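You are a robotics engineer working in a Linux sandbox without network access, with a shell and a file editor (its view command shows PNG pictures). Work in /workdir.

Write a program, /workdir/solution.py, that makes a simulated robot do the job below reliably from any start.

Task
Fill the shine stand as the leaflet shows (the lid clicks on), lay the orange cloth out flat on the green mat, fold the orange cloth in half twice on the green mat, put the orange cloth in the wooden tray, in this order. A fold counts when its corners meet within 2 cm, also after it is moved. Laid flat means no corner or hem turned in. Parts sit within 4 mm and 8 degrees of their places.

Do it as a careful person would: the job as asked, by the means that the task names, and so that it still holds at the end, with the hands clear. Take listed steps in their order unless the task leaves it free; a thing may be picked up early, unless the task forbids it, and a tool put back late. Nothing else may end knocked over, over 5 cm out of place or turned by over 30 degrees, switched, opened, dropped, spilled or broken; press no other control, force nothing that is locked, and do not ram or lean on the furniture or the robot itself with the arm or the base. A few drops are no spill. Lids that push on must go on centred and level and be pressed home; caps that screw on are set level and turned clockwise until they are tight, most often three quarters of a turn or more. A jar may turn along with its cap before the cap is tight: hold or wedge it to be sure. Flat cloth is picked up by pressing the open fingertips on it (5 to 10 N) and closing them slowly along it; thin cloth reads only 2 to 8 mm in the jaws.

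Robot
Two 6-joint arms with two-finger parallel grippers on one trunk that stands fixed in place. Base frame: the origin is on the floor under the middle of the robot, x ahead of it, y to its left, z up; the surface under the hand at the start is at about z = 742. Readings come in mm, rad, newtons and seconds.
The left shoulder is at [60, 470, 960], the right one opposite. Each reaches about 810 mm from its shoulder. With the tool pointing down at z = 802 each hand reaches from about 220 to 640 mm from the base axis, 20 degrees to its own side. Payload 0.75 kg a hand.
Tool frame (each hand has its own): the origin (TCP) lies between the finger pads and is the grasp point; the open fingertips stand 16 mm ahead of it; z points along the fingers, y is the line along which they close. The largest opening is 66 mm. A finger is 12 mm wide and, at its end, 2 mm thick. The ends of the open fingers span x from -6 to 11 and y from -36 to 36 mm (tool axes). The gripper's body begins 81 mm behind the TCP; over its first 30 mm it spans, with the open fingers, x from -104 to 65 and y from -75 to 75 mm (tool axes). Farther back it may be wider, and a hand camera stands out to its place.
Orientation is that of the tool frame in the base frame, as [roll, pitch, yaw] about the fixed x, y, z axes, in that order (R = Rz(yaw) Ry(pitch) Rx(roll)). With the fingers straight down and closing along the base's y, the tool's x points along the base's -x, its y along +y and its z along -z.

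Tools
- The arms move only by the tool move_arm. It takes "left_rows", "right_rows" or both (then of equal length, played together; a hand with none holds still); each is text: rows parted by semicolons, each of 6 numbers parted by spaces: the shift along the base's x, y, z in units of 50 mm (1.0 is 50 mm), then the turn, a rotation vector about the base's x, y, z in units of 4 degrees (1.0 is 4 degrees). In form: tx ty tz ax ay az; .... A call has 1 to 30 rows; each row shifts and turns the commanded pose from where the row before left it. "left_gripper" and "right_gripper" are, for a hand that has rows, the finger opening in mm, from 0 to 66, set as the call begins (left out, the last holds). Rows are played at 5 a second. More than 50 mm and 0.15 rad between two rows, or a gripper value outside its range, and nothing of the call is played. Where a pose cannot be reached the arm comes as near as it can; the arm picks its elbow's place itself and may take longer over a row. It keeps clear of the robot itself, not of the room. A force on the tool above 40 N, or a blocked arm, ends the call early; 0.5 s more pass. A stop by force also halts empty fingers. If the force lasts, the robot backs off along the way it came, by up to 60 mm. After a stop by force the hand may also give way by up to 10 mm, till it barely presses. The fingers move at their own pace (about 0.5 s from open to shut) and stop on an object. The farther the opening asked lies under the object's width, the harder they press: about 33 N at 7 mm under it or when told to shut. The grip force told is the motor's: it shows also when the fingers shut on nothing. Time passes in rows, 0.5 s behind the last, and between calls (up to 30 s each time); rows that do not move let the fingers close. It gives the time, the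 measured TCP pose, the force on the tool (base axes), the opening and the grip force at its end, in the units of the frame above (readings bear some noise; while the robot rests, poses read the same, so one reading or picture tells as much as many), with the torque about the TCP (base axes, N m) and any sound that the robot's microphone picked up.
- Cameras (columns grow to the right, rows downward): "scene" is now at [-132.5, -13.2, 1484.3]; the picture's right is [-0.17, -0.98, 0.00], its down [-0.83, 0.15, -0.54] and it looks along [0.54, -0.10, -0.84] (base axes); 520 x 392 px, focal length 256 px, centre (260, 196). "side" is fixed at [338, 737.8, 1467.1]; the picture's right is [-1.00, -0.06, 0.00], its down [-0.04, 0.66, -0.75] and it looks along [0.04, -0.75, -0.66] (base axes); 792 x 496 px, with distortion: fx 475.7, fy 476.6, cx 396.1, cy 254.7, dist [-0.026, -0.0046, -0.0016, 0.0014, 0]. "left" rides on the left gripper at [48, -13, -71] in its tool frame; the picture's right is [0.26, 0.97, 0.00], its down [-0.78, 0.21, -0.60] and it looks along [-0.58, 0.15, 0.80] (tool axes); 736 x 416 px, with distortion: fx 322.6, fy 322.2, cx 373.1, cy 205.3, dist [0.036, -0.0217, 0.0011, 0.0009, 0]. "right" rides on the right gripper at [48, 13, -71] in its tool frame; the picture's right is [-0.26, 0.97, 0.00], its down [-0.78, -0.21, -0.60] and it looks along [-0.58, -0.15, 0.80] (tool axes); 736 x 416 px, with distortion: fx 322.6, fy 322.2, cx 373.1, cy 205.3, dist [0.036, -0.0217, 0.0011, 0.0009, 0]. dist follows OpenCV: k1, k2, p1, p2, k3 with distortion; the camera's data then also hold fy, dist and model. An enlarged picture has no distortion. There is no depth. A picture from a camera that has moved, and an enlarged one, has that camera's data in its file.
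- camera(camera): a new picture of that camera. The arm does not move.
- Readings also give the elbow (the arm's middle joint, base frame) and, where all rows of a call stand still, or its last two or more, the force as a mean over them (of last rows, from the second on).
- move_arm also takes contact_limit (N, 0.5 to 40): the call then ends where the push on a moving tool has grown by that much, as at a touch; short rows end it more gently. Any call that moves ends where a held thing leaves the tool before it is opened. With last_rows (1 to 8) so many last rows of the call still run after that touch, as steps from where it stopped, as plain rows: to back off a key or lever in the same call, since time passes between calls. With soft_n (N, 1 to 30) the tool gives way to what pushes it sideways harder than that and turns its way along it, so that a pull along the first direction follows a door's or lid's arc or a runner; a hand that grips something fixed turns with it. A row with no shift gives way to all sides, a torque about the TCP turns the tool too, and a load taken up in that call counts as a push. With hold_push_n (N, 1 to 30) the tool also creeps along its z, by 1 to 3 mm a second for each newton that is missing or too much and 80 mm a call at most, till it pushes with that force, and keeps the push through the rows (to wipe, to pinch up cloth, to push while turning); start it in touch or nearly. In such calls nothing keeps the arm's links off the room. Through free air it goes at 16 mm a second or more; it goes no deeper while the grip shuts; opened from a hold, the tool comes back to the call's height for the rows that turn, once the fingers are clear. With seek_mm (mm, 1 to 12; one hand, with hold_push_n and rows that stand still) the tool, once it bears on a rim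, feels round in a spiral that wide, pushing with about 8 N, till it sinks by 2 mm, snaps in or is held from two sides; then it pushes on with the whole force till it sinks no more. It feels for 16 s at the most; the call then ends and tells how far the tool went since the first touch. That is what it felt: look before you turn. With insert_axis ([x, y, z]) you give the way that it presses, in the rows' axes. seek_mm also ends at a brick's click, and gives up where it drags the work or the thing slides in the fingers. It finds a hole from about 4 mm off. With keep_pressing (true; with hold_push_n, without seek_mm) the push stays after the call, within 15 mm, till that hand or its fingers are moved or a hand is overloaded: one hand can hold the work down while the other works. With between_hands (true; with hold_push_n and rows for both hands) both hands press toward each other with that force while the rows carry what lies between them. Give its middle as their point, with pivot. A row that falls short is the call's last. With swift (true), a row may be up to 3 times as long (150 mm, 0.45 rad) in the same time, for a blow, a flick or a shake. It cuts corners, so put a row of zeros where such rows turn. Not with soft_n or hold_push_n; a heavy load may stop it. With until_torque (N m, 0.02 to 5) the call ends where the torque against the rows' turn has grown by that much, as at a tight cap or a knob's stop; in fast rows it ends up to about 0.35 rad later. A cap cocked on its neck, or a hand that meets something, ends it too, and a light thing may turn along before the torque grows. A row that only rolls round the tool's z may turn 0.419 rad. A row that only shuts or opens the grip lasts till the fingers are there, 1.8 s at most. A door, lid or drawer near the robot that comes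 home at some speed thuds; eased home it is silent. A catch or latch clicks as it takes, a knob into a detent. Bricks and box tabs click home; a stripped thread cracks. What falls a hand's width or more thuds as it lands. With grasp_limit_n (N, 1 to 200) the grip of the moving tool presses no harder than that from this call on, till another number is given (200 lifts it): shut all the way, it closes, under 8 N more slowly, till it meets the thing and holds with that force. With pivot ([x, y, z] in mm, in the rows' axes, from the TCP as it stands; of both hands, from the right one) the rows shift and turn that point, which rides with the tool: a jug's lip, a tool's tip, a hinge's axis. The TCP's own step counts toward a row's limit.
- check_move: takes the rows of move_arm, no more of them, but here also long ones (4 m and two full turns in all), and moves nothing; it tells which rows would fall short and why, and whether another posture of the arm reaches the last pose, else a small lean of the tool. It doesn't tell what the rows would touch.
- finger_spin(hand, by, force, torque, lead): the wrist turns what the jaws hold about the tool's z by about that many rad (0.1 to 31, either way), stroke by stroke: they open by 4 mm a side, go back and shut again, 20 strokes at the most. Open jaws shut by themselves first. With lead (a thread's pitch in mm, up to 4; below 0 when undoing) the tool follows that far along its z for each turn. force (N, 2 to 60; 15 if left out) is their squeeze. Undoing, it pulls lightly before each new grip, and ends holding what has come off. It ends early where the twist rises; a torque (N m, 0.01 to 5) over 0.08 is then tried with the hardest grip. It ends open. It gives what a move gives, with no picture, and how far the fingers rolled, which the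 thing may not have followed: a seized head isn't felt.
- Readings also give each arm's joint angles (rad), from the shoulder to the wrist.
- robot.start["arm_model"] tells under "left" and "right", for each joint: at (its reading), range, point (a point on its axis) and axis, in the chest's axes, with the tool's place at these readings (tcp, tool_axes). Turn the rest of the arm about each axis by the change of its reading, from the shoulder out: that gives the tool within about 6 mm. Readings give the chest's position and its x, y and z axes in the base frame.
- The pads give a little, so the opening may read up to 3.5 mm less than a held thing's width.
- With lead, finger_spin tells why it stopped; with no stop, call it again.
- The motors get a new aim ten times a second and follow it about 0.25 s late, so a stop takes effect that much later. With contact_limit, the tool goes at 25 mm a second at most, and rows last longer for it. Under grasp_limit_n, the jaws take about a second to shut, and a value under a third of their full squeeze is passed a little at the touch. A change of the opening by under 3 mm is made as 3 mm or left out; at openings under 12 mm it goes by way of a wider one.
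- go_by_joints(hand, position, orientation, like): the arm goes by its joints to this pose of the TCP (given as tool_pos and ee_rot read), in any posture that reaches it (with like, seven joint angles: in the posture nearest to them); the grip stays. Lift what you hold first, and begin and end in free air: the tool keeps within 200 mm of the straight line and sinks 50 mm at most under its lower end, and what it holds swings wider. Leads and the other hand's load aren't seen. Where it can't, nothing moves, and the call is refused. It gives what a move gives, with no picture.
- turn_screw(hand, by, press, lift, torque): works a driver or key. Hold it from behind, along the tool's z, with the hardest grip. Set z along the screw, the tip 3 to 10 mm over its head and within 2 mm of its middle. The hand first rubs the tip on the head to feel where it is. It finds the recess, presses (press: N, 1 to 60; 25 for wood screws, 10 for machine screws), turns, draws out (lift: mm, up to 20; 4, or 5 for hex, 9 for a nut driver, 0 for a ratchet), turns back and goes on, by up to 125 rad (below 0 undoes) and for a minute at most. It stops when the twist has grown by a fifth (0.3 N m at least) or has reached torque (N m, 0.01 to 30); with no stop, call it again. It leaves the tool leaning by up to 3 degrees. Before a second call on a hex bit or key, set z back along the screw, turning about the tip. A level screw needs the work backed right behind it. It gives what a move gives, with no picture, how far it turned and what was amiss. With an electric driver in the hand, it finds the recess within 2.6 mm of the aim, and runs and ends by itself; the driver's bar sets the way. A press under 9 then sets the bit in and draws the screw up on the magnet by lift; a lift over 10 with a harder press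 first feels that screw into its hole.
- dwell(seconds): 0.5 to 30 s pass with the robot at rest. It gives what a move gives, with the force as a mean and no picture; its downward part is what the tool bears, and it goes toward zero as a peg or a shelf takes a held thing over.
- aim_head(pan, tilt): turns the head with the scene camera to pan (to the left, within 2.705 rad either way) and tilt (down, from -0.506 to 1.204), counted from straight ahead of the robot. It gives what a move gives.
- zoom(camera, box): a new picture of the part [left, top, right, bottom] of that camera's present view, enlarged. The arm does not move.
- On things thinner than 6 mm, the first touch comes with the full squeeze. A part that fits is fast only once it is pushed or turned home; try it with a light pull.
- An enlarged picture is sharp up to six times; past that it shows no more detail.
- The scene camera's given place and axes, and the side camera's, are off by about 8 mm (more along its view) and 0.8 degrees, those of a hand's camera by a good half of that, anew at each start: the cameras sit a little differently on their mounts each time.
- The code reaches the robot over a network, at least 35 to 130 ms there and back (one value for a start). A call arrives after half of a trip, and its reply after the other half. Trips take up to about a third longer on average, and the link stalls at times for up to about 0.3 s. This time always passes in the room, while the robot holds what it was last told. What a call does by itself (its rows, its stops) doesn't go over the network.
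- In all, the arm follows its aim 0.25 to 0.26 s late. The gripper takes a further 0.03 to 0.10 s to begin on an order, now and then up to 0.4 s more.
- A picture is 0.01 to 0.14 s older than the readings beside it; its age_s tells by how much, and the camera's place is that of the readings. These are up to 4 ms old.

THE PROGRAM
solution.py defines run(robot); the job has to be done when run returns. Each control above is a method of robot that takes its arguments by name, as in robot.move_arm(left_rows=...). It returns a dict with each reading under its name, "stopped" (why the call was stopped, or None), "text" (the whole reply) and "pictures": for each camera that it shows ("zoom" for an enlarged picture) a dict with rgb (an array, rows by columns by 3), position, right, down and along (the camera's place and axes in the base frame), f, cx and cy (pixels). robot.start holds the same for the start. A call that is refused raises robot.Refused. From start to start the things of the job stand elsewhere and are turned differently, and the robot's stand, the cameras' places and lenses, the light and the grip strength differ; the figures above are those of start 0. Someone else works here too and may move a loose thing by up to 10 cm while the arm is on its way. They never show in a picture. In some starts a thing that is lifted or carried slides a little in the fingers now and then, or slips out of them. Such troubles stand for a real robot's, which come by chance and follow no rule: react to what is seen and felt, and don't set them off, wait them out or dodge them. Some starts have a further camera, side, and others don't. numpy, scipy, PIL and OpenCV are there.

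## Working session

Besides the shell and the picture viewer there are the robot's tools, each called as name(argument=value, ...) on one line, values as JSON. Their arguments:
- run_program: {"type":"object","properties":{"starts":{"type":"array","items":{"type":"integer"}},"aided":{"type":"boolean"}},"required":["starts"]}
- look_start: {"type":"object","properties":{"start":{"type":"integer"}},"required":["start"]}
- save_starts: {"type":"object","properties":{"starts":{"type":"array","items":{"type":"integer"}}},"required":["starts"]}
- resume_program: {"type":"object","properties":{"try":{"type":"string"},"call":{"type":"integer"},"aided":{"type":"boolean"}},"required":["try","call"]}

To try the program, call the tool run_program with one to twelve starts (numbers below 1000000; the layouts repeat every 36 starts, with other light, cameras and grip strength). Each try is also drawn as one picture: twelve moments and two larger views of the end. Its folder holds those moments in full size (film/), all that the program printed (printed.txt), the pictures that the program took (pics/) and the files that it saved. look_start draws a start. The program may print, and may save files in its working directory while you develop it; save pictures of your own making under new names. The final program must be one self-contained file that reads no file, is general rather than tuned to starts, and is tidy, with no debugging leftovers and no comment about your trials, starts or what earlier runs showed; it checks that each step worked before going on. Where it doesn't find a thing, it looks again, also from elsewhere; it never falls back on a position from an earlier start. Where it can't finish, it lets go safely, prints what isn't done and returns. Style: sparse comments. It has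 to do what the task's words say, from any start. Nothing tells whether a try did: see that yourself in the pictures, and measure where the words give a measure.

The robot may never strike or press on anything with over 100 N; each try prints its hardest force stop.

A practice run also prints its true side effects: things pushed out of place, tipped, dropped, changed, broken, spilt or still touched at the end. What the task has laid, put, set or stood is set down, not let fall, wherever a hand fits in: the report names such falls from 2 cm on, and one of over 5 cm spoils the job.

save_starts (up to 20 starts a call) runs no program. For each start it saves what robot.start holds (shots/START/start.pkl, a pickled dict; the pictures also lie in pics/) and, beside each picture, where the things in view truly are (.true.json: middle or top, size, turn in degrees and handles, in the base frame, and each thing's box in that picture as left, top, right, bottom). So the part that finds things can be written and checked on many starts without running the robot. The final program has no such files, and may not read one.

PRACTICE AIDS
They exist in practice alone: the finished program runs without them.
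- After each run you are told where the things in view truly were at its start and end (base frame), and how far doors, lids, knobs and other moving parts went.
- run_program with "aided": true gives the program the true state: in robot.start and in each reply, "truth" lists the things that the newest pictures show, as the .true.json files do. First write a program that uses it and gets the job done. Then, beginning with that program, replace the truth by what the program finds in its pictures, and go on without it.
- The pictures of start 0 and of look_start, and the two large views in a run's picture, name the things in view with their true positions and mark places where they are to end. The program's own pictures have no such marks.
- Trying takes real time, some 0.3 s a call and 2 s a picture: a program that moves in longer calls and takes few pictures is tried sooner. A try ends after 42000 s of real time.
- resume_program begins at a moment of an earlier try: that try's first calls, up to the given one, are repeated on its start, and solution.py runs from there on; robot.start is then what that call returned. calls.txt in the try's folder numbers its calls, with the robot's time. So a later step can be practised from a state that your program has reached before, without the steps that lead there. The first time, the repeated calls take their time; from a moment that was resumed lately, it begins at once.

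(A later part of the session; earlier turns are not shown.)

View /workdir/tmp/v.png

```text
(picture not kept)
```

```bash
cd /workdir && ls runs | sed 's/_start.*//' | sort | uniq -c | tail -32 | tr '\n' ' '; echo; for r in $(ls runs | sed 's/_start.*//' | sort -u | tail -32); do n=$(grep -l "RESULT stow" runs/${r}_*/log.txt 2>/dev/null | wc -l); echo -n "$r:$n "; done; echo; grep -h "RESULT\|gaps\|TR held\|TR drift" runs/105_start*/log.txt | head -40 | cut -c1-200; ls dev
```

```text
      8 077      12 078      10 079      12 080      12 081       2 082       2 083      12 084      12 085      12 086      12 087      12 088      12 094      12 095      12 096      10 097       8 098      12 100      12 101      12 102       4 103      12 104       2 105      12 106      12 107       7 108       1 109      10 110      12 111      12 112      12 113      12 114 
077:8 078:12 079:10 080:10 081:3 082:0 083:0 084:12 085:11 086:8 087:6 088:10 094:12 095:12 096:12 097:0 098:0 100:10 101:11 102:11 103:4 104:12 105:0 106:0 107:0 108:0 109:0 110:0 111:0 112:0 113:0 114:0 
__pycache__
a1.py
a2.py
a3.py
a4.py
a5.py
a6.py
a7.py
a8.py
a9.py
ab.py
ab2.py
ab3.py
ab4.py
ab5.py
ab6.py
ab7.py
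build.py
carve.py
chk.py
cloth_064.py
cloth_066.py
cloth_069.py
cloth_070.py
cloth_071.py
cloth_072.py
cloth_073.py
cloth_074.py
cloth_076.py
cloth_077.py
cloth_078.py
cloth_079.py
cloth_085.py
cloth_101.py
cloth_d2.py
cloth_flip.py
cloth_m2.py
cloth_pre_tidy.py
clothvis_076.py
colors.py
core_076.py
data.py
daub.py
dauber_fit.py
dry.py
ed.py
edge3d.py
f1b.py
f1c.py
f1check.py
fill019.py
fill024.py
fill_101.py
flatfeat.py
full.py
full_cloth.py
gain.py
gain2.py
grid.py
judge097.py
kin.py
lib0.py
light.py
lint.py
logs.sh
loss.py
mont.py
offcal.py
oldexp
pair_old.py
pat.py
rake.py
reach1.py
reach2.py
rep.py
res_stow.py
show.sh
solution_075.py
solution_098.py
solution_106.py
solution_113.py
src_098
src_106
src_113
stages.py
stub_bush.py
stub_jam.py
stub_topple.py
stub_topple2.py
sum.sh
survey017.py
t_br.py
t_cal.py
t_col.py
t_dim.py
t_dim2.py
t_f.py
t_f1.py
t_k.py
t_low.py
t_pair.py
t_s.py
trace.py
tray016.py
vis.py
```

```bash
cd /workdir && ls && wc -l src/*.py solution.py && cmp solution.py dev/solution_113.py && ls runs | tail -30
```

```text
cache
dev
pics
runs
shots
solution.py
src
start0
tmp
   228 src/calib.py
    60 src/clear.py
   567 src/cloth.py
   203 src/clothvis.py
   530 src/core.py
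   147 src/devlib.py
   403 src/fill.py
    36 src/main.py
    44 src/pair.py
   203 src/things.py
  2189 solution.py
  4610 total
112_start4
112_start5
112_start6
112_start7
112_start8
112_start9
113_start850
113_start851
113_start852
113_start854
113_start855
113_start856
113_start857
113_start858
113_start859
113_start861
113_start862
113_start863
114_start865
114_start868
114_start869
114_start871
114_start872
114_start873
114_start876
114_start877
114_start879
114_start880
114_start889
114_start896
```

```bash
cd /workdir && cat src/cloth.py
```

```text
from devlib import *
from calib import *
from clothvis import *
from things import *
from pair import *

# ---------------------------------------------------------------- handling the cloth

BITE, INSET = 36.0, 16.0  # how much cloth a pinch takes up, and how far from a corner it is made
HALF_FOLDED = np.array([148, 88, 0])  # half the sides of the cloth when it is folded once
HOLDING, TWO_LAYERS = 0.8, 2.05  # least jaw readings with cloth between the fingers
SCOOP = 42.0  # the least slope at which the hand clears the mat
SKEW = 20.0  # degrees by which the left hand points past a fold, to keep its body off the stand
END_INSET = 32.0  # how far from the cloth's end the left hand takes the first fold
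P = {}  # DEV


class Mishap(Trouble):
    """Something that a new attempt may put right."""


class Miss(Mishap):
    """A mishap that leaves the cloth's folds as they were."""


def hem_frame(a, b):
    """The frame between two points, with a on its +y side."""
    return Pose(at_height((a + b) / 2, MAT_Z), rot_z(heading(a - b) - np.pi / 2))


def touching(arm, tip, yaw):
    axes = arm.easy_tool(tip + FINGERTIP[2] * UP, yaw).R
    return Pose(tip - axes @ FINGERTIP + 6 * abs(axes[2, 0]) * UP, axes)


def scooping(frame, spot, roll=0.0, opening=0.0, slope=SCOOP, yaw=0.0):
    """The hand pointing along the frame's y and down, with its lower fingertip at spot."""
    roll, slope, yaw = np.radians([roll, slope, yaw])
    axes = frame.R @ rot_z(yaw) @ rot([-np.pi / 2 - slope, 0, 0]) @ rot_z(np.pi + roll)
    return Pose(frame.apply(spot) - axes @ (FINGERTIP - [0, np.sign(axes[2, 1]) * opening / 2, 0]), axes)


class Hem:
    """An edge of the cloth between the two hands; the x of its frames points into the cloth."""

    def __init__(self, rig, span):
        self.rig, self.span = rig, span
        self.loose = 0.0  # how much more than usual of the cloth hangs past the fingers

    def at(self, frame, x, z, roll=0.0, wider=0.0):
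        half = (self.span + wider) / 2
        return hands_at(self.rig.arms, frame, [[x, half, z], [x, -half, z]], np.radians(roll))

    def go(self, *stations, **options):
        go(self.rig, *stations, **options)

    def carry(self, frame, *places, **options):
        carry(self.rig, *(self.at(frame, *place) for place in places), **options)

    def release(self, frame):
        self.carry(frame, (28, 16.5, 35), step=8)
        self.go(self.at(frame, 28, 16.5, 35), grip=44)
        self.go({arm: arm.aim.shifted(-35 * arm.aim.R[:, 2]) for arm in self.rig.arms}, step=12)
        self.leave(frame, 40)

    def leave(self, frame, x):
        self.go(self.at(frame, x, 70), self.at(frame, x, 150, wider=40), step=25)
        self.rig.park()


def go(rig, *stations, **options):
    for arm, pose in (place for station in stations for place in station.items()):
        if clearance(pose, rig.obstacles, hand_points(40)) < -3:
            raise Mishap("something is in the way of the %s hand" % arm.side)
        if not arm.reaches(pose, 1):
            raise Mishap("the %s hand does not reach that far" % arm.side)
    if not rig.move({arm: [station[arm] for station in stations] for arm in stations[0]}, **options):
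        raise Mishap("a move was cut short")


def carry(rig, *stations, **options):
    go(rig, *stations, **options)
    if min(arm.opening for arm in stations[0]) < HOLDING:
        raise Mishap("the cloth slipped out of the fingers")


def raised(station, height):
    return {arm: arm.eased(pose.shifted(height * UP), 9) for arm, pose in station.items()}


def drag(rig, stations, force):
    """Draws the pressing fingertips along and takes them clear; how far the cloth got is for the eyes to tell."""
    with suppress(Mishap):
        go(rig, *stations, push=-force * UP, rest=1)
    end = {arm: arm.aim for arm in stations[0]}
    go(rig, raised(end, 20), raised(end, 120), step=20)
    rig.park()


def let_go(rig):
    """Lowers any cloth that is held, opens the hands and takes them clear."""
    holding = [arm for arm in rig.arms if HOLDING < arm.opening < 13]
    if holding:
        room = min(arm.aim.apply(hand_points(40))[:, 2].min() for arm in holding) - MAT_Z
        rig.move({arm: [arm.eased(arm.aim.shifted(min(26 - room, 0) * UP))] for arm in holding}, step=15)
        rig.move({arm: [arm.aim] for arm in holding}, grip=40)
    for arm in rig.arms:
        if arm.aim.p[2] < MAT_Z + 160:
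            back = arm.aim.shifted(-40 * arm.aim.R[:, 2])
            rig.move({arm: [arm.eased(back), arm.eased(back.shifted(100 * UP))]}, step=15)
    rig.park()


class Folding:
    def __init__(self, rig, mat):
        self.rig, self.mat = rig, mat
        self.left, self.right = rig.arms
        # Where the cloth lies for its second fold: within reach of both hands.
        self.crosswise = Pose([max(524, mat.p[0] - 60), mat.p[1] + 10 + 0.15 * (mat.p[0] - 495), MAT_Z])
        self.tray = None
        self.round, self.leeway = 0, 0.0  # the leeway is for small flaws that outlast turning the cloth over
        self.overhang = 0.0  # of the first fold's upper right corner, which hides the lower one

    def see(self, point=None, radius=330, height=2):
        return see_cloth(self.rig, self.mat, point, radius, height)

    def press(self, shape, station, force):
        """Sets the fingertips on the cloth, unless it has been moved."""
        rig = self.rig
        go(rig, raised(station, 16))
        rig.settle(raised(station, 14), 1.5, 3)
        if shape and not shape.still_in(rig.head_view(shape.centre, 260), self.mat):
            raise Miss("the cloth was moved")
        go(rig, station, step=5, free=False)
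        go(rig, station, rows=2, push=-force * UP)

    def pinch(self, shape, station):
        self.press(shape, station, 7)
        go(self.rig, station, rows=2, push=-7 * UP, grip=0, grasp_limit_n=200)
        st(self.rig, 'shut', *station)  # DEV
        try:
            carry(self.rig, raised(station, 33), step=15)
        except Mishap:
            raise Miss("the pinch missed")
        finally: st(self.rig, 'lift', *station)  # DEV

    def scoop(self, arm, fold, slope, depth, back=0):
        """Slips a finger under the pinned cloth's fold and grips its faces; the fold's y points into the cloth."""
        rig = self.rig

        def at(x, y, z):
            return {arm: scooping(fold, [x, y, z], 180 * (arm is self.left), 26, slope, SKEW * (arm is self.left))}

        go(rig, at(0, -10, 12), grip=26)
        rig.settle(at(0, -10, 9), 1.5, 2)
        go(rig, at(0, -7, 1.5), rows=2, free=False)
        self.dev(arm.side[0] + '0', fold, arm)  # DEV
        # Moving to and fro, the finger slides under the fold instead of pushing it along.
        strokes = [*zip((12, -12) * 4 + (0,), np.linspace(-4, depth, 9)), (0, depth), (0, depth - back)]
        go(rig, *(at(x, y, 1.5 + max(y, 0) / 20) for x, y in strokes), step=12, rest=1, free=False)
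        self.dev(arm.side[0] + '1', fold, arm); snap(rig, 'h' + arm.side[0], fold.p, 90)  # DEV
        go(rig, {arm: arm.aim}, rows=2, grip=0, grasp_limit_n=200, free=False)
        self.dev(arm.side[0] + '2', fold, arm); snap(rig, 'g' + arm.side[0], fold.p, 90); st(rig, 'shut', arm)  # DEV
        if arm.opening < HOLDING:
            raise Miss("the fold was not caught")

    def attempt(self, step, shape):
        for _ in range(3):
            try:
                return step(shape)
            except Miss as miss:
                print("Trying again:", miss)
                log('SAY', step.__name__, miss)  # DEV
                let_go(self.rig)
                shape = self.see()
        return step(shape)

    def take_corners(self, shape):
        """Pinches the two corners of the nearest short hem."""
        corners = [corner for corner in shape.corners if corner.angle < 2.2 and corner.bluntness < 8]
        pairs = [(a, b) for a in corners for b in corners if 230 < (b.index - a.index) % len(shape.edge) < 335
                 and norm(a.p - b.p) > 170 and unit(a.p - b.p)[1] > 0.35]
        if not pairs:
            raise Miss("no two corners of the cloth are in sight")
        pair = min(pairs, key=lambda pair: pair[0].p[0] + pair[1].p[0] - pair[0].p[1] + pair[1].p[1])
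        grips = {}
        for arm, corner, side in zip(self.rig.arms, pair, (1, -1)):
            frame = Pose(corner.p, rot_z(corner.inward + side * np.pi / 4))
            twist = wrap(frame.yaw) + side * np.pi / 2 - arm.outward(corner.p)
            grips[arm] = max((hand_at(arm, frame @ Pose([BITE / 2 - 2, -side * INSET, 0], rot_z(turn)), 1.5 * UP, side)
                              for turn in np.clip(twist + np.arange(5) * 0.15, -2.9, 2.9) - twist),
                             key=lambda grip: min(clearance(grip, self.rig.obstacles, hand_points(40)), 12))
        go(self.rig, raised(grips, 110), grip=BITE + 4)
        self.pinch(shape, grips)
        return hem_frame(pair[0].p, pair[1].p), Hem(self.rig, CLOTH_WIDTH - 2 * INSET - 4)

    def over_hem(self, shape, x, opening):
        """Brings the hands over the near corners, x from the hem; returns the hem's frame and the hem."""
        left, right = (corner.p for corner in shape.extremes()[:2])
        frame, hem = hem_frame(left, right), Hem(self.rig, norm(left - right) - 2 * INSET)
        hem.go(hem.at(frame, x, 150, wider=60), hem.at(frame, x, 70, wider=10), grip=opening)
        return frame, hem

    def take_hem(self, shape):
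        """Pinches two corners; of a cloth that has been folded the upper ones, with all fingers on that layer."""
        if not (self.round and shape.is_doubled()):
            return self.take_corners(shape)
        if np.diff(shape.box()[1]) < 0:
            shape = self.turn_back(shape)
        frame, hem = self.over_hem(shape, 29, BITE + 4)
        frame, hem.span = frame @ Pose([0, -4, 0]), hem.span - 8
        self.pinch(shape, hem.at(frame, 29, 3))
        if max(arm.opening for arm in self.rig.arms) > 3.1:
            raise Miss("both layers came up")
        hem.loose = 12.0
        return frame, hem

    def spread(self, shape):
        """Lifts the cloth by two corners and lays it down from the far end."""
        mat = self.mat
        _, hem = self.take_hem(shape)
        # The farther the mat is from the left shoulder, the more the cloth is turned and shifted toward that.
        shoulder = self.left.shoulder + self.left.calibration[12:]
        remote, utmost = np.clip((norm((mat.p - shoulder)[:2]) - [720, 800]) / [70, 15], 0, 1)
        frame = mat @ Pose([max(-217 + 17 * remote - 4 * utmost, 250 - mat.p[0]), -8, 0], rot_z(0.13 * remote))
        start = frame @ Pose([0, 12 - 8 * remote + 12 * utmost, 0])
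        aside = start.local(shoulder) - [0, hem.span / 2, 0]
        far = min(425 - 10 * remote, mat.p[0] + 205 - frame.p[0], aside[0] + np.sqrt(790 ** 2 - aside[1] ** 2))
        outermost = Pose([far, hem.span / 2, 0])
        start = start @ outermost.turned(0.07 * utmost) @ outermost.inverse()
        log('far', far)  # DEV
        hem.carry(start, (170, 200), (230, 350), (far, 346), step=30, rest=7)
        hem.go(hem.at(start, far, 329), hem.at(start, min(far - 60, 340), 282), hem.at(frame, 100, 70), step=25)
        hem.carry(frame, (62 + hem.loose, 40, 35), step=18)
        hem.release(frame @ Pose([10 + hem.loose, 0, 0]))
        return self.see()

    def smooth(self, shape):
        """Stretches the creases out of the near corners by opening the fingers on them."""
        frame, hem = self.over_hem(shape, 21, 31)
        self.press(shape, hem.at(frame, 21, 1.5), 6)
        hem.go(hem.at(frame, 18, 1.5), rows=2, push=-6 * UP, grip=42)
        hem.leave(frame, 18)
        return self.see()

    def flatten(self, shape):
        for _ in range(2):
            if shape.area > 0.92 * CLOTH_WIDTH * CLOTH_LENGTH:
                shape = self.smooth(shape)
                if shape.is_flat(self.leeway):
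                    return shape
        raise Mishap("the cloth does not lie flat")

    def lay_free_hem(self, frame, hem):
        """Lifts the cloth and lays its hanging half down in front; returns where that hem lies."""
        hem.span -= 5
        hem.carry(frame, (110, 170), (130, 300), (120, 352), step=30)
        place = Pose([max(360, self.mat.p[0] - 140), min(-60, self.mat.p[1] + 40), MAT_Z], self.mat.R)
        hang, half = CLOTH_LENGTH - BITE, CLOTH_LENGTH / 2
        hem.carry(place, (-85, hang + 40), step=30, rest=5)
        # The hanging hem is brushed along the mat, so that it cannot tuck under.
        hem.carry(place, (-85, hang + 24), (33, hang - 25), (half + 8, hang - half + 12), step=25, rest=2)
        return place

    def turn_over(self, shape):
        """Opens the cloth out so that its other hem comes to lie in front."""
        frame, hem = self.take_hem(shape)
        place = self.lay_free_hem(Pose(frame.p, self.mat.R), hem)
        hem.carry(place, (130, 90), (92, 22), step=18)
        hem.go(hem.at(place, 92, 22), grip=44)
        hem.leave(place, 92)
        return self.see()

    def fold_once(self, shape):
        """Lifts the near hem, lays the far one down in front, and brings the near one back onto it."""
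        if not shape.is_flat(self.leeway):
            shape = self.flatten(shape)
        frame, hem = self.over_hem(shape, BITE / 2 - 2, BITE + 4)
        self.pinch(shape, hem.at(frame, BITE / 2 - 2, 1.5))
        if min(arm.opening for arm in self.rig.arms) < TWO_LAYERS - 0.1:
            raise Miss("only the very hem was caught")
        place = self.lay_free_hem(frame, hem)
        laid = self.see(place.p, 200)
        ends = [laid.corner_toward(place, (-1, side)).p for side in (1, -1)]
        note(self, 'lay1', laid, place, ends)  # DEV
        slant = shape.slant()
        frame = hem_frame(*ends) @ (Pose([-2.3, -9.7, 0], rot_z(0.034)) if slant > 0 else Pose([-4, 1, 0]))
        hem.carry(frame, (120, 108), (79, 76, 17), (50, 44, 35), step=18)
        hem.release(frame)
        shape = self.see(place.apply([60, 0, 0]), 210, 4)
        gaps = np.subtract([corner.p for corner in shape.extremes()[:2]], ends) @ frame.R
        log('gaps', slant, I(gaps[:, :2]))  # DEV
        self.overhang = np.clip(2.5 - gaps[1, 0], -2.5, 14)
        if max(norm(gaps).max() - 24, -16 - gaps[int(slant > 0), 0]) > self.leeway or not shape.is_folded_once():
            note(self, 'bad1', shape, self.mat)  # DEV
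            raise Mishap("the corners of the first fold do not meet")
        return shape

    def swing(self, shape, start, goal):
        """Slides the folded cloth from pose to pose under two fingertips; its hems are on their -y side."""
        rig = self.rig
        # Far from its shoulder, the left wrist would straighten out.
        nearer = np.interp(norm((self.crosswise.p - self.left.shoulder)[:2]), [775, 805], [7, 29])

        def on(part):
            frame = start.moved(part * start.twist_to(goal))
            reach, (x, y, _) = np.abs(frame.R) @ HALF_FOLDED, frame.p
            if part:
                frame = Pose([max(x, 295 + reach[0]), min(y, self.mat.p[1] + 222 - reach[1]), MAT_Z], frame.R)
< truncated lines 310-315 >
... [on(part) for part in np.linspace(0, 1, 25)[1:]], 6)
        turned = self.see(goal.p, 230, 3)
        box, sides = turned.box()
        if sides.argmax() != np.abs(goal.R[:, 0]).argmax() or abs(box.yaw) > 0.25:
            raise Mishap("the cloth did not turn")
        return turned

    def turn(self, shape):
        """Turns the folded cloth till its hems lie to the right."""
        left, right = (corner.p for corner in shape.extremes()[:2])
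        return self.swing(shape, Pose(left, rot_z(heading(right - left))) @ Pose(HALF_FOLDED), self.crosswise)

    def turn_back(self, shape):
        goal = Pose([self.mat.p[0] - 70, min(-60, self.mat.p[1] + 50), MAT_Z], rot_z(-np.pi / 2))
        return self.swing(shape, shape.box()[0], goal)

    def dev(self, name, frame, arm=None):  # DEV
        arm = arm or self.right; view = hand_view(self.rig, arm); cv2.imwrite('v_%s.png' % name, view.rgb[..., ::-1]); keep(name, view, frame, true_corners(self), arm.pose)  # DEV
        log('TR', name, I(frame.local(true_corners(self))), 'tip', I(frame.local(arm.pose.apply(FINGERTIP))), 'lag', I(arm.aim.twist_to(arm.pose)[:3]), 'F', I(arm.force), [round(a.opening, 1) for a in self.rig.arms])  # DEV

    def pinching(self, frame, spot, tilt, roll=0.0):
        skew, roll, tilt = np.radians([SKEW, roll, tilt])
        return hand_at(self.left, frame @ Pose(spot, rot_z(skew)), np.zeros(3), 0, roll, tilt)

    def take_end(self, shape):
        """Lifts the near end by its fold, slips a finger under it and follows the edge to the corners."""
        rig, left, right = self.rig, self.left, self.right
        spine, near, far, _ = (corner.p for corner in shape.extremes())
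        laid = Pose(near, rot_z(heading(far - near)))
        x = laid.local(spine)[0] + END_INSET
        fold = Pose(shape.edge_at(laid, x), laid.R @ rot_z(np.pi))
        span = laid.local(fold.p)[1] - 19
        pin = {right: scooping(laid, [x, span - 40, 3], slope=44)}
        if not rig.jump_near(right, scooping(laid, [x, 60, 90], slope=38), True):
            raise Miss("the wrist did not turn")
        go(rig, {left: self.pinching(laid, [x, span, 120], 25), **raised(pin, 50)}, grip={left: 26, right: 0})
        self.press(shape, pin, 8)
        self.scoop(left, fold, np.interp(norm((fold.p - left.shoulder)[:2]), [660, 700], [56, 50]), 21, 9)
        span += 7
        carry(rig, {left: self.pinching(laid, [x, span - 16, 24], 40)}, step=8)
        self.dev('t0', laid)  # DEV
        go(rig, raised(pin, 15), {right: scooping(laid, [x, 55, 33], slope=44)}, step=12)
        top = laid.apply([x, span - 12, 52])
        carry(rig, {left: self.pinching(laid, laid.local(top), 42, 6)}, step=5)
        corner = Pose(self.see(near + [0, 50, 0], 130).corner_toward(laid, (-1, -1)).p, laid.R)
        x, y, _ = corner.local(top)
        snap(rig, 'up', near + [0, 50, 0], 130); log('TR up', I(corner.local(true_corners(self))), 'span', round(y), I(laid.local(corner.p)))  # DEV
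        return (corner, y + 24, *self.trace(corner, x, y + 24))

    def trace(self, corner, held_x, span):
        """Follows the lifted edge to its corners and grips them; returns how far they stand out of the grip."""
        rig, left, right = self.rig, self.left, self.right
        x, y = 0.7 * (held_x - END_INSET), span - 44

        def tracing(x, y, z, yaw=-66, slope=38, roll=50):
            return scooping(corner, [x, y, z], roll, 66, slope, yaw)

        go(rig, {right: tracing(-14, 10, 40, -45, 34, 5)}, {right: tracing(x - 20, y - 16, 22)}, grip=66, step=15)
        rig.settle({right: tracing(x - 16, y, 8)}, 2, 2)
        go(rig, {right: tracing(x + 32, y - 6, 8)}, step=8)
        self.dev('t1', corner); snap(rig, 'in', corner.p + [0, 70, 0], 130)  # DEV
        last = (28, 29, 6)
        go(rig, {left: self.pinching(corner, [held_x, span - 14, 44], 30, -5),
                 right: tracing(38, 34, 7, -55, 36, 0)}, step=5)
        self.dev('t2', corner)  # DEV
        go(rig, {left: self.pinching(corner, [held_x, span - 10, 34], 24, -12),
                 right: tracing(*last, 0, 40, 0)}, rows=12)
        self.dev('t3', corner)  # DEV
        go(rig, {right: scooping(corner, last, 0, 34, 40)}, rows=2, grip=0, grasp_limit_n=200)
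        if right.opening < HOLDING:
            raise Miss("the corners were not caught")
        held = self.see(corner.p, 110, 21)
        ray = held.view.pose.p - at_height(held.corner_toward(corner, (-1, -1)).p, MAT_Z + 21)
        eye, ray = right.pose.local(held.view.pose.p), ray @ right.pose.R
        aside, _, deep = (eye - ray * eye[1] / ray[1] - FINGERTIP) * [1, 1, -1]
        true = (right.pose.local(true_corners(self))[[0, 3]] - FINGERTIP) * [1, 1, -1]  # DEV
        log('TR held', I([aside, deep]), I(true), round(right.opening, 1)); note(self, 'held', held, corner)  # DEV
        if right.opening < TWO_LAYERS or aside + deep > 75 or deep < 4:
            raise Mishap("the corners did not come up together")
        return min(aside, 5 + 0.72 * aside), min(deep, 38)

    def fold_again(self, shape):
        """Turns the near half over onto the far one, like a page."""
        rig, left, right = self.rig, self.left, self.right
        if norm(shape.centre - self.crosswise.p) > 30:
            shape = self.swing(shape, shape.box()[0], self.crosswise)
        corner, span, aside, deep = self.take_end(shape)

        def both(frame, x, z, roll, spine=None):
            edge = rot_y(np.radians(roll))[:, 0]
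            ahead = np.clip(frame.local(spine.p)[0] - 26, -30, 35) if spine else 0
            spot = 9 * edge + [x + ahead, span - deep - 10 * edge[0] ** 2, z]
            # The left wrist cannot roll as far as the right one.
            slope = np.interp(roll, [0, 30, 55, 90, 126, 144, 162, 172], [62, 41, 28, 20, 37, 53, 65, 70])
            angles = 180 - min(roll, 45 + roll / 2), 0, slope, 180 + SKEW * (roll == 0)
            return {left: left.unwound(left.eased(scooping(frame, spot, *angles), 13)),
                    right: scooping(frame, [x, 0, z], roll, 0, SCOOP - 31 * edge[2] ** 2)}

        # The right wrist can roll right over only once it is bent forward again.
        lifted = both(corner @ Pose([0, 24, 0]), 20, 50, 0)
        lifted[right] = lifted[right].shifted(10 * corner.R[:, 1])
        carry(rig, {**lifted, right: right.straightened(lifted[right], -0.2)}, rows=12, free=False)
        if not rig.jump(right, right.straightened(lifted[right], 0.2)):
            raise Mishap("the wrist did not turn")
        snap(rig, 'sw1', corner.p + [0, 70, 0], 130); st(rig, 'sw1'); log('TR sw1', I(corner.local(true_corners(self))))  # DEV
        carry(rig, lifted, rows=12, free=False)
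        start = Pose([max(self.mat.p[0] - 260, 264), corner.p[1] + 20, MAT_Z], corner.R)
        carry(rig, both(start, 55, 80, 30), both(start, 0, 105, 55), step=12, rest=1)
        laid = self.see(start.apply([170, 60, 0]), 170, 3)
        goal, spine = (Pose(far_corner(laid.edge, corner, side), corner.R) for side in (-1, 1))
        note(self, 'apex', laid, goal); g0, s0 = goal, spine  # DEV
        offset, radius = Pose([-15 - 0.4 * aside, 18.5 + 0.3 * deep + 0.6 * self.overhang, 0]), 150 - aside
        arc = [(-radius * (1 + 0.96 * np.cos(angle)), 0.88 * radius * np.sin(angle) + 8, np.degrees(angle))
               for angle in np.linspace(0.4, 0.9, 6) * np.pi]
        carry(rig, *(both(goal @ offset, *point, spine) for point in arc), step=15, rest=2)
        # The lower half is drawn along a little.
        goal = corner_under_hand(rig, right, self.mat, goal @ Pose([-19, -6, 0]))
        spine = corner_under_hand(rig, left, self.mat, spine @ Pose([4, -4, 0]))
        log('TR drift', I(g0.local(goal.p)[:2]), I(g0.local([s0.p, spine.p])[:, :2])); snap(rig, 'lowh', goal.apply([-60, 70, 0]), 150); log('TR low', I(goal.local(true_corners(self)))); self.place = goal  # DEV
        place = goal @ offset
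        carry(rig, both(place, -3, 20, 172, spine), step=8)
        go(rig, {left: left.aim}, grip=22)
        way_out = -24 * left.aim.R[:, 2], [-20, 14, 110]
        go(rig, *({left: left.unwound(left.aim.shifted(shift))} for shift in way_out), step=12)
        rig.park(left)
        rig.settle({right: scooping(place, [0, 0, 14], 175)}, 1.0, 3)
        self.dev('set', goal)  # DEV
        go(rig, {right: scooping(place, [0, 0, 14], 175, 14)}, grip=14)
        go(rig, {right: scooping(place, [0, -deep - 16, 16], 175, 14)}, step=6)
        self.dev('out', goal)  # DEV
        go(rig, {right: right.aim.shifted(110 * UP)})
        rig.park()
        shape = self.see(goal.apply([-75, 85, 0]), 170, 6)
        log('is_folded2', I(shape.box()[1]), round(shape.area / shape.box()[1].prod(), 2), int(shape.creases(25)), int(shape.creases(35)), I(goal.local(shape.extremes()[2].p)))  # DEV
        if not shape.is_folded_twice():
            note(self, 'bad2', shape, self.mat)  # DEV
            raise Trouble("the corners of the second fold do not meet")
        return shape

    def pat(self, shape):
        """Presses the four corners down onto each other."""
        frame = Pose(shape.extremes()[2].p, shape.box()[0].R @ rot_z(0.75 * np.pi))
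        station = {self.right: hand_at(self.right, frame, [30, 0, 5], -1)}
        go(self.rig, raised(station, 110), raised(station, 26), grip=34)
        self.press(shape, station, 8)
        go(self.rig, raised(station, 20), raised(station, 110), step=15)
        self.rig.park()
        return self.see(shape.centre, 170, 6)

    def fold(self):
        """Lays the cloth flat and folds it twice, starting afresh where a step goes wrong."""
        steps = [self.spread, self.flatten, self.fold_once, self.turn, self.fold_again, self.pat]
        step = None
        for round_ in range(5):
            if round_ < P.get('round', 0): continue  # DEV
            self.round, self.leeway = round_, 6.0 * (round_ >= 2)
            try:
                shape = self.see()
                if step in steps[-2:] and shape.is_folded_twice():
                    return
                # Turned over twice, the cloth has had each hem hanging free, and lies on the same face again.
                for step in [self.turn_over] * 2 * (round_ in (2, 4)) + steps:
                    if P.get('fail') == step.__name__: P['fail'] = None; raise Mishap('forced')  # DEV
                    shape = self.attempt(step, shape)
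                    report(self, step.__name__, shape)  # DEV
                return
            except Mishap as mishap:
                print("Laying the cloth out again:", mishap)
                log('SAY', step.__name__, mishap)  # DEV
                let_go(self.rig)
        raise Trouble("the cloth could not be folded neatly")

    def find_tray(self):
        """Where the tray stands now; its frame is turned least from the base's axes."""
        middle = self.mat.apply([0, -350, 0])
        for view, radius in zip(outlooks(self.rig, middle, 260), (260, 420, 420)):
            fits = [TRAY.refine([view], self.tray)] if self.tray else []
            pose, support = max(fits + [TRAY.search(view, middle, (radius, radius))], key=lambda fit: fit[1])
            log('tray', round(support, 2), pose and self.mat.local(pose.p))  # DEV
            if support > TRAY.enough:
                self.tray = pose
                return Pose(at_height(pose.p, MAT_Z), rot_z(wrap(pose.yaw, np.pi / 2)))
        raise Mishap("the wooden tray was not found")

    def slide(self, shape, start, goal):
        """Slides the folded cloth from pose to pose under the open fingers."""
        rig, right = self.rig, self.right

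        def on(part):
            return {right: hand_at(right, start.moved(part * start.twist_to(goal)), [-10, 0, 5], -1)}

        go(rig, raised(on(0), 120), grip=60)
        self.press(shape, on(0), 7)
        drag(rig, [on(part) for part in np.linspace(0, 1, 21)[1:]], 7)

    def face_tray(self, shape):
        """Turns the folded cloth till its last fold faces the tray."""
        tray = self.find_tray()
        x = np.clip(tray.p[0], 410, max(460, self.mat.p[0] - 90))
        goal = Pose([x, min(-45, self.mat.p[1] + 120), MAT_Z], self.mat.R @ rot_z(np.pi / 2))
        box, sides = shape.box()
        self.slide(shape, box.turned(np.pi / 2 * (sides[0] > sides[1])), goal)
        turned = self.see(goal.p, 170, 6)
        box, sides = turned.box()
        if sides[0] < sides[1] or not -0.55 < box.yaw < 0.35:
            raise Miss("the cloth did not turn")
        return turned

    def stow(self, shape):
        """Pins the folded cloth, slips a finger under its last fold, and draws it into the tray by that."""
        rig, left, right = self.rig, self.left, self.right
        tray, box = self.find_tray(), shape.box()[0]
        spine = Pose(shape.edge_at(box.turned(np.pi), 0), box.R)

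        def at(frame, y, z, slope, opening=0.0):
            return {right: scooping(frame, [0, y, z], 0, opening, slope)}

        pin = {left: touching(left, spine.apply([0, 64, 6]), left.outward(spine.p) + 1.2)}
        go(rig, {**raised(pin, 110), **at(spine, -30, 110, 50, 26)}, grip={left: 0, right: 26})
        self.press(shape, pin, 8)
        self.scoop(right, spine, 38, 19)
        go(rig, raised(pin, 20), raised(pin, 120), step=20)
        rig.park(left)
        carry(rig, at(spine, 10, 30, 45), at(tray, 160, 50, 55), step=12)
        tray = self.find_tray()
        carry(rig, at(tray, 80, 50, 60), at(tray, 0, 36, 68), step=12)
        snap(rig, 'h2', tray.apply([0, 80, 0]), 150); log('TR tow', spread(true_corners(self), 2), I(tray.local(true_corners(self))))  # DEV
        carry(rig, at(tray, -42, 20, 74), at(tray, -50, 9, 75), step=8)
        go(rig, at(tray, -62, 9, 75, 22), grip=22)
        go(rig, at(tray, -74, 32, 82, 22), at(tray, -60, 130, 90), step=15)
        rig.park()
        return tray

    def put_away(self):
        for _ in range(3):
            try:
                shape = self.attempt(self.face_tray, self.see(None, 280, 6))
                report(self, 'face', shape)  # DEV
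                tray = self.attempt(self.stow, shape)
            except Mishap as mishap:
                print("Trying again:", mishap)
                log('SAY stow', mishap)  # DEV
                let_go(self.rig)
                continue
            for _ in range(3):
                stowed = see_cloth_in_tray(self.rig, tray, shape)
                if stowed is None or box_distance(tray.local(stowed.centre), TRAY.half, 0) > -45:
                    break
                report(self, 'stow', stowed); log('in tray', round(box_distance(tray.local(stowed.edge), TRAY.half, 0).max()), I(stowed.box()[1]))  # DEV
                if box_distance(tray.local(stowed.edge), TRAY.half, 0).max() < -2:
                    return
                self.slide(None, *(Pose(p + 6 * UP, tray.R @ rot_z(np.pi / 2)) for p in (stowed.centre, tray.p)))
        raise Trouble("the cloth does not lie in the tray")
```

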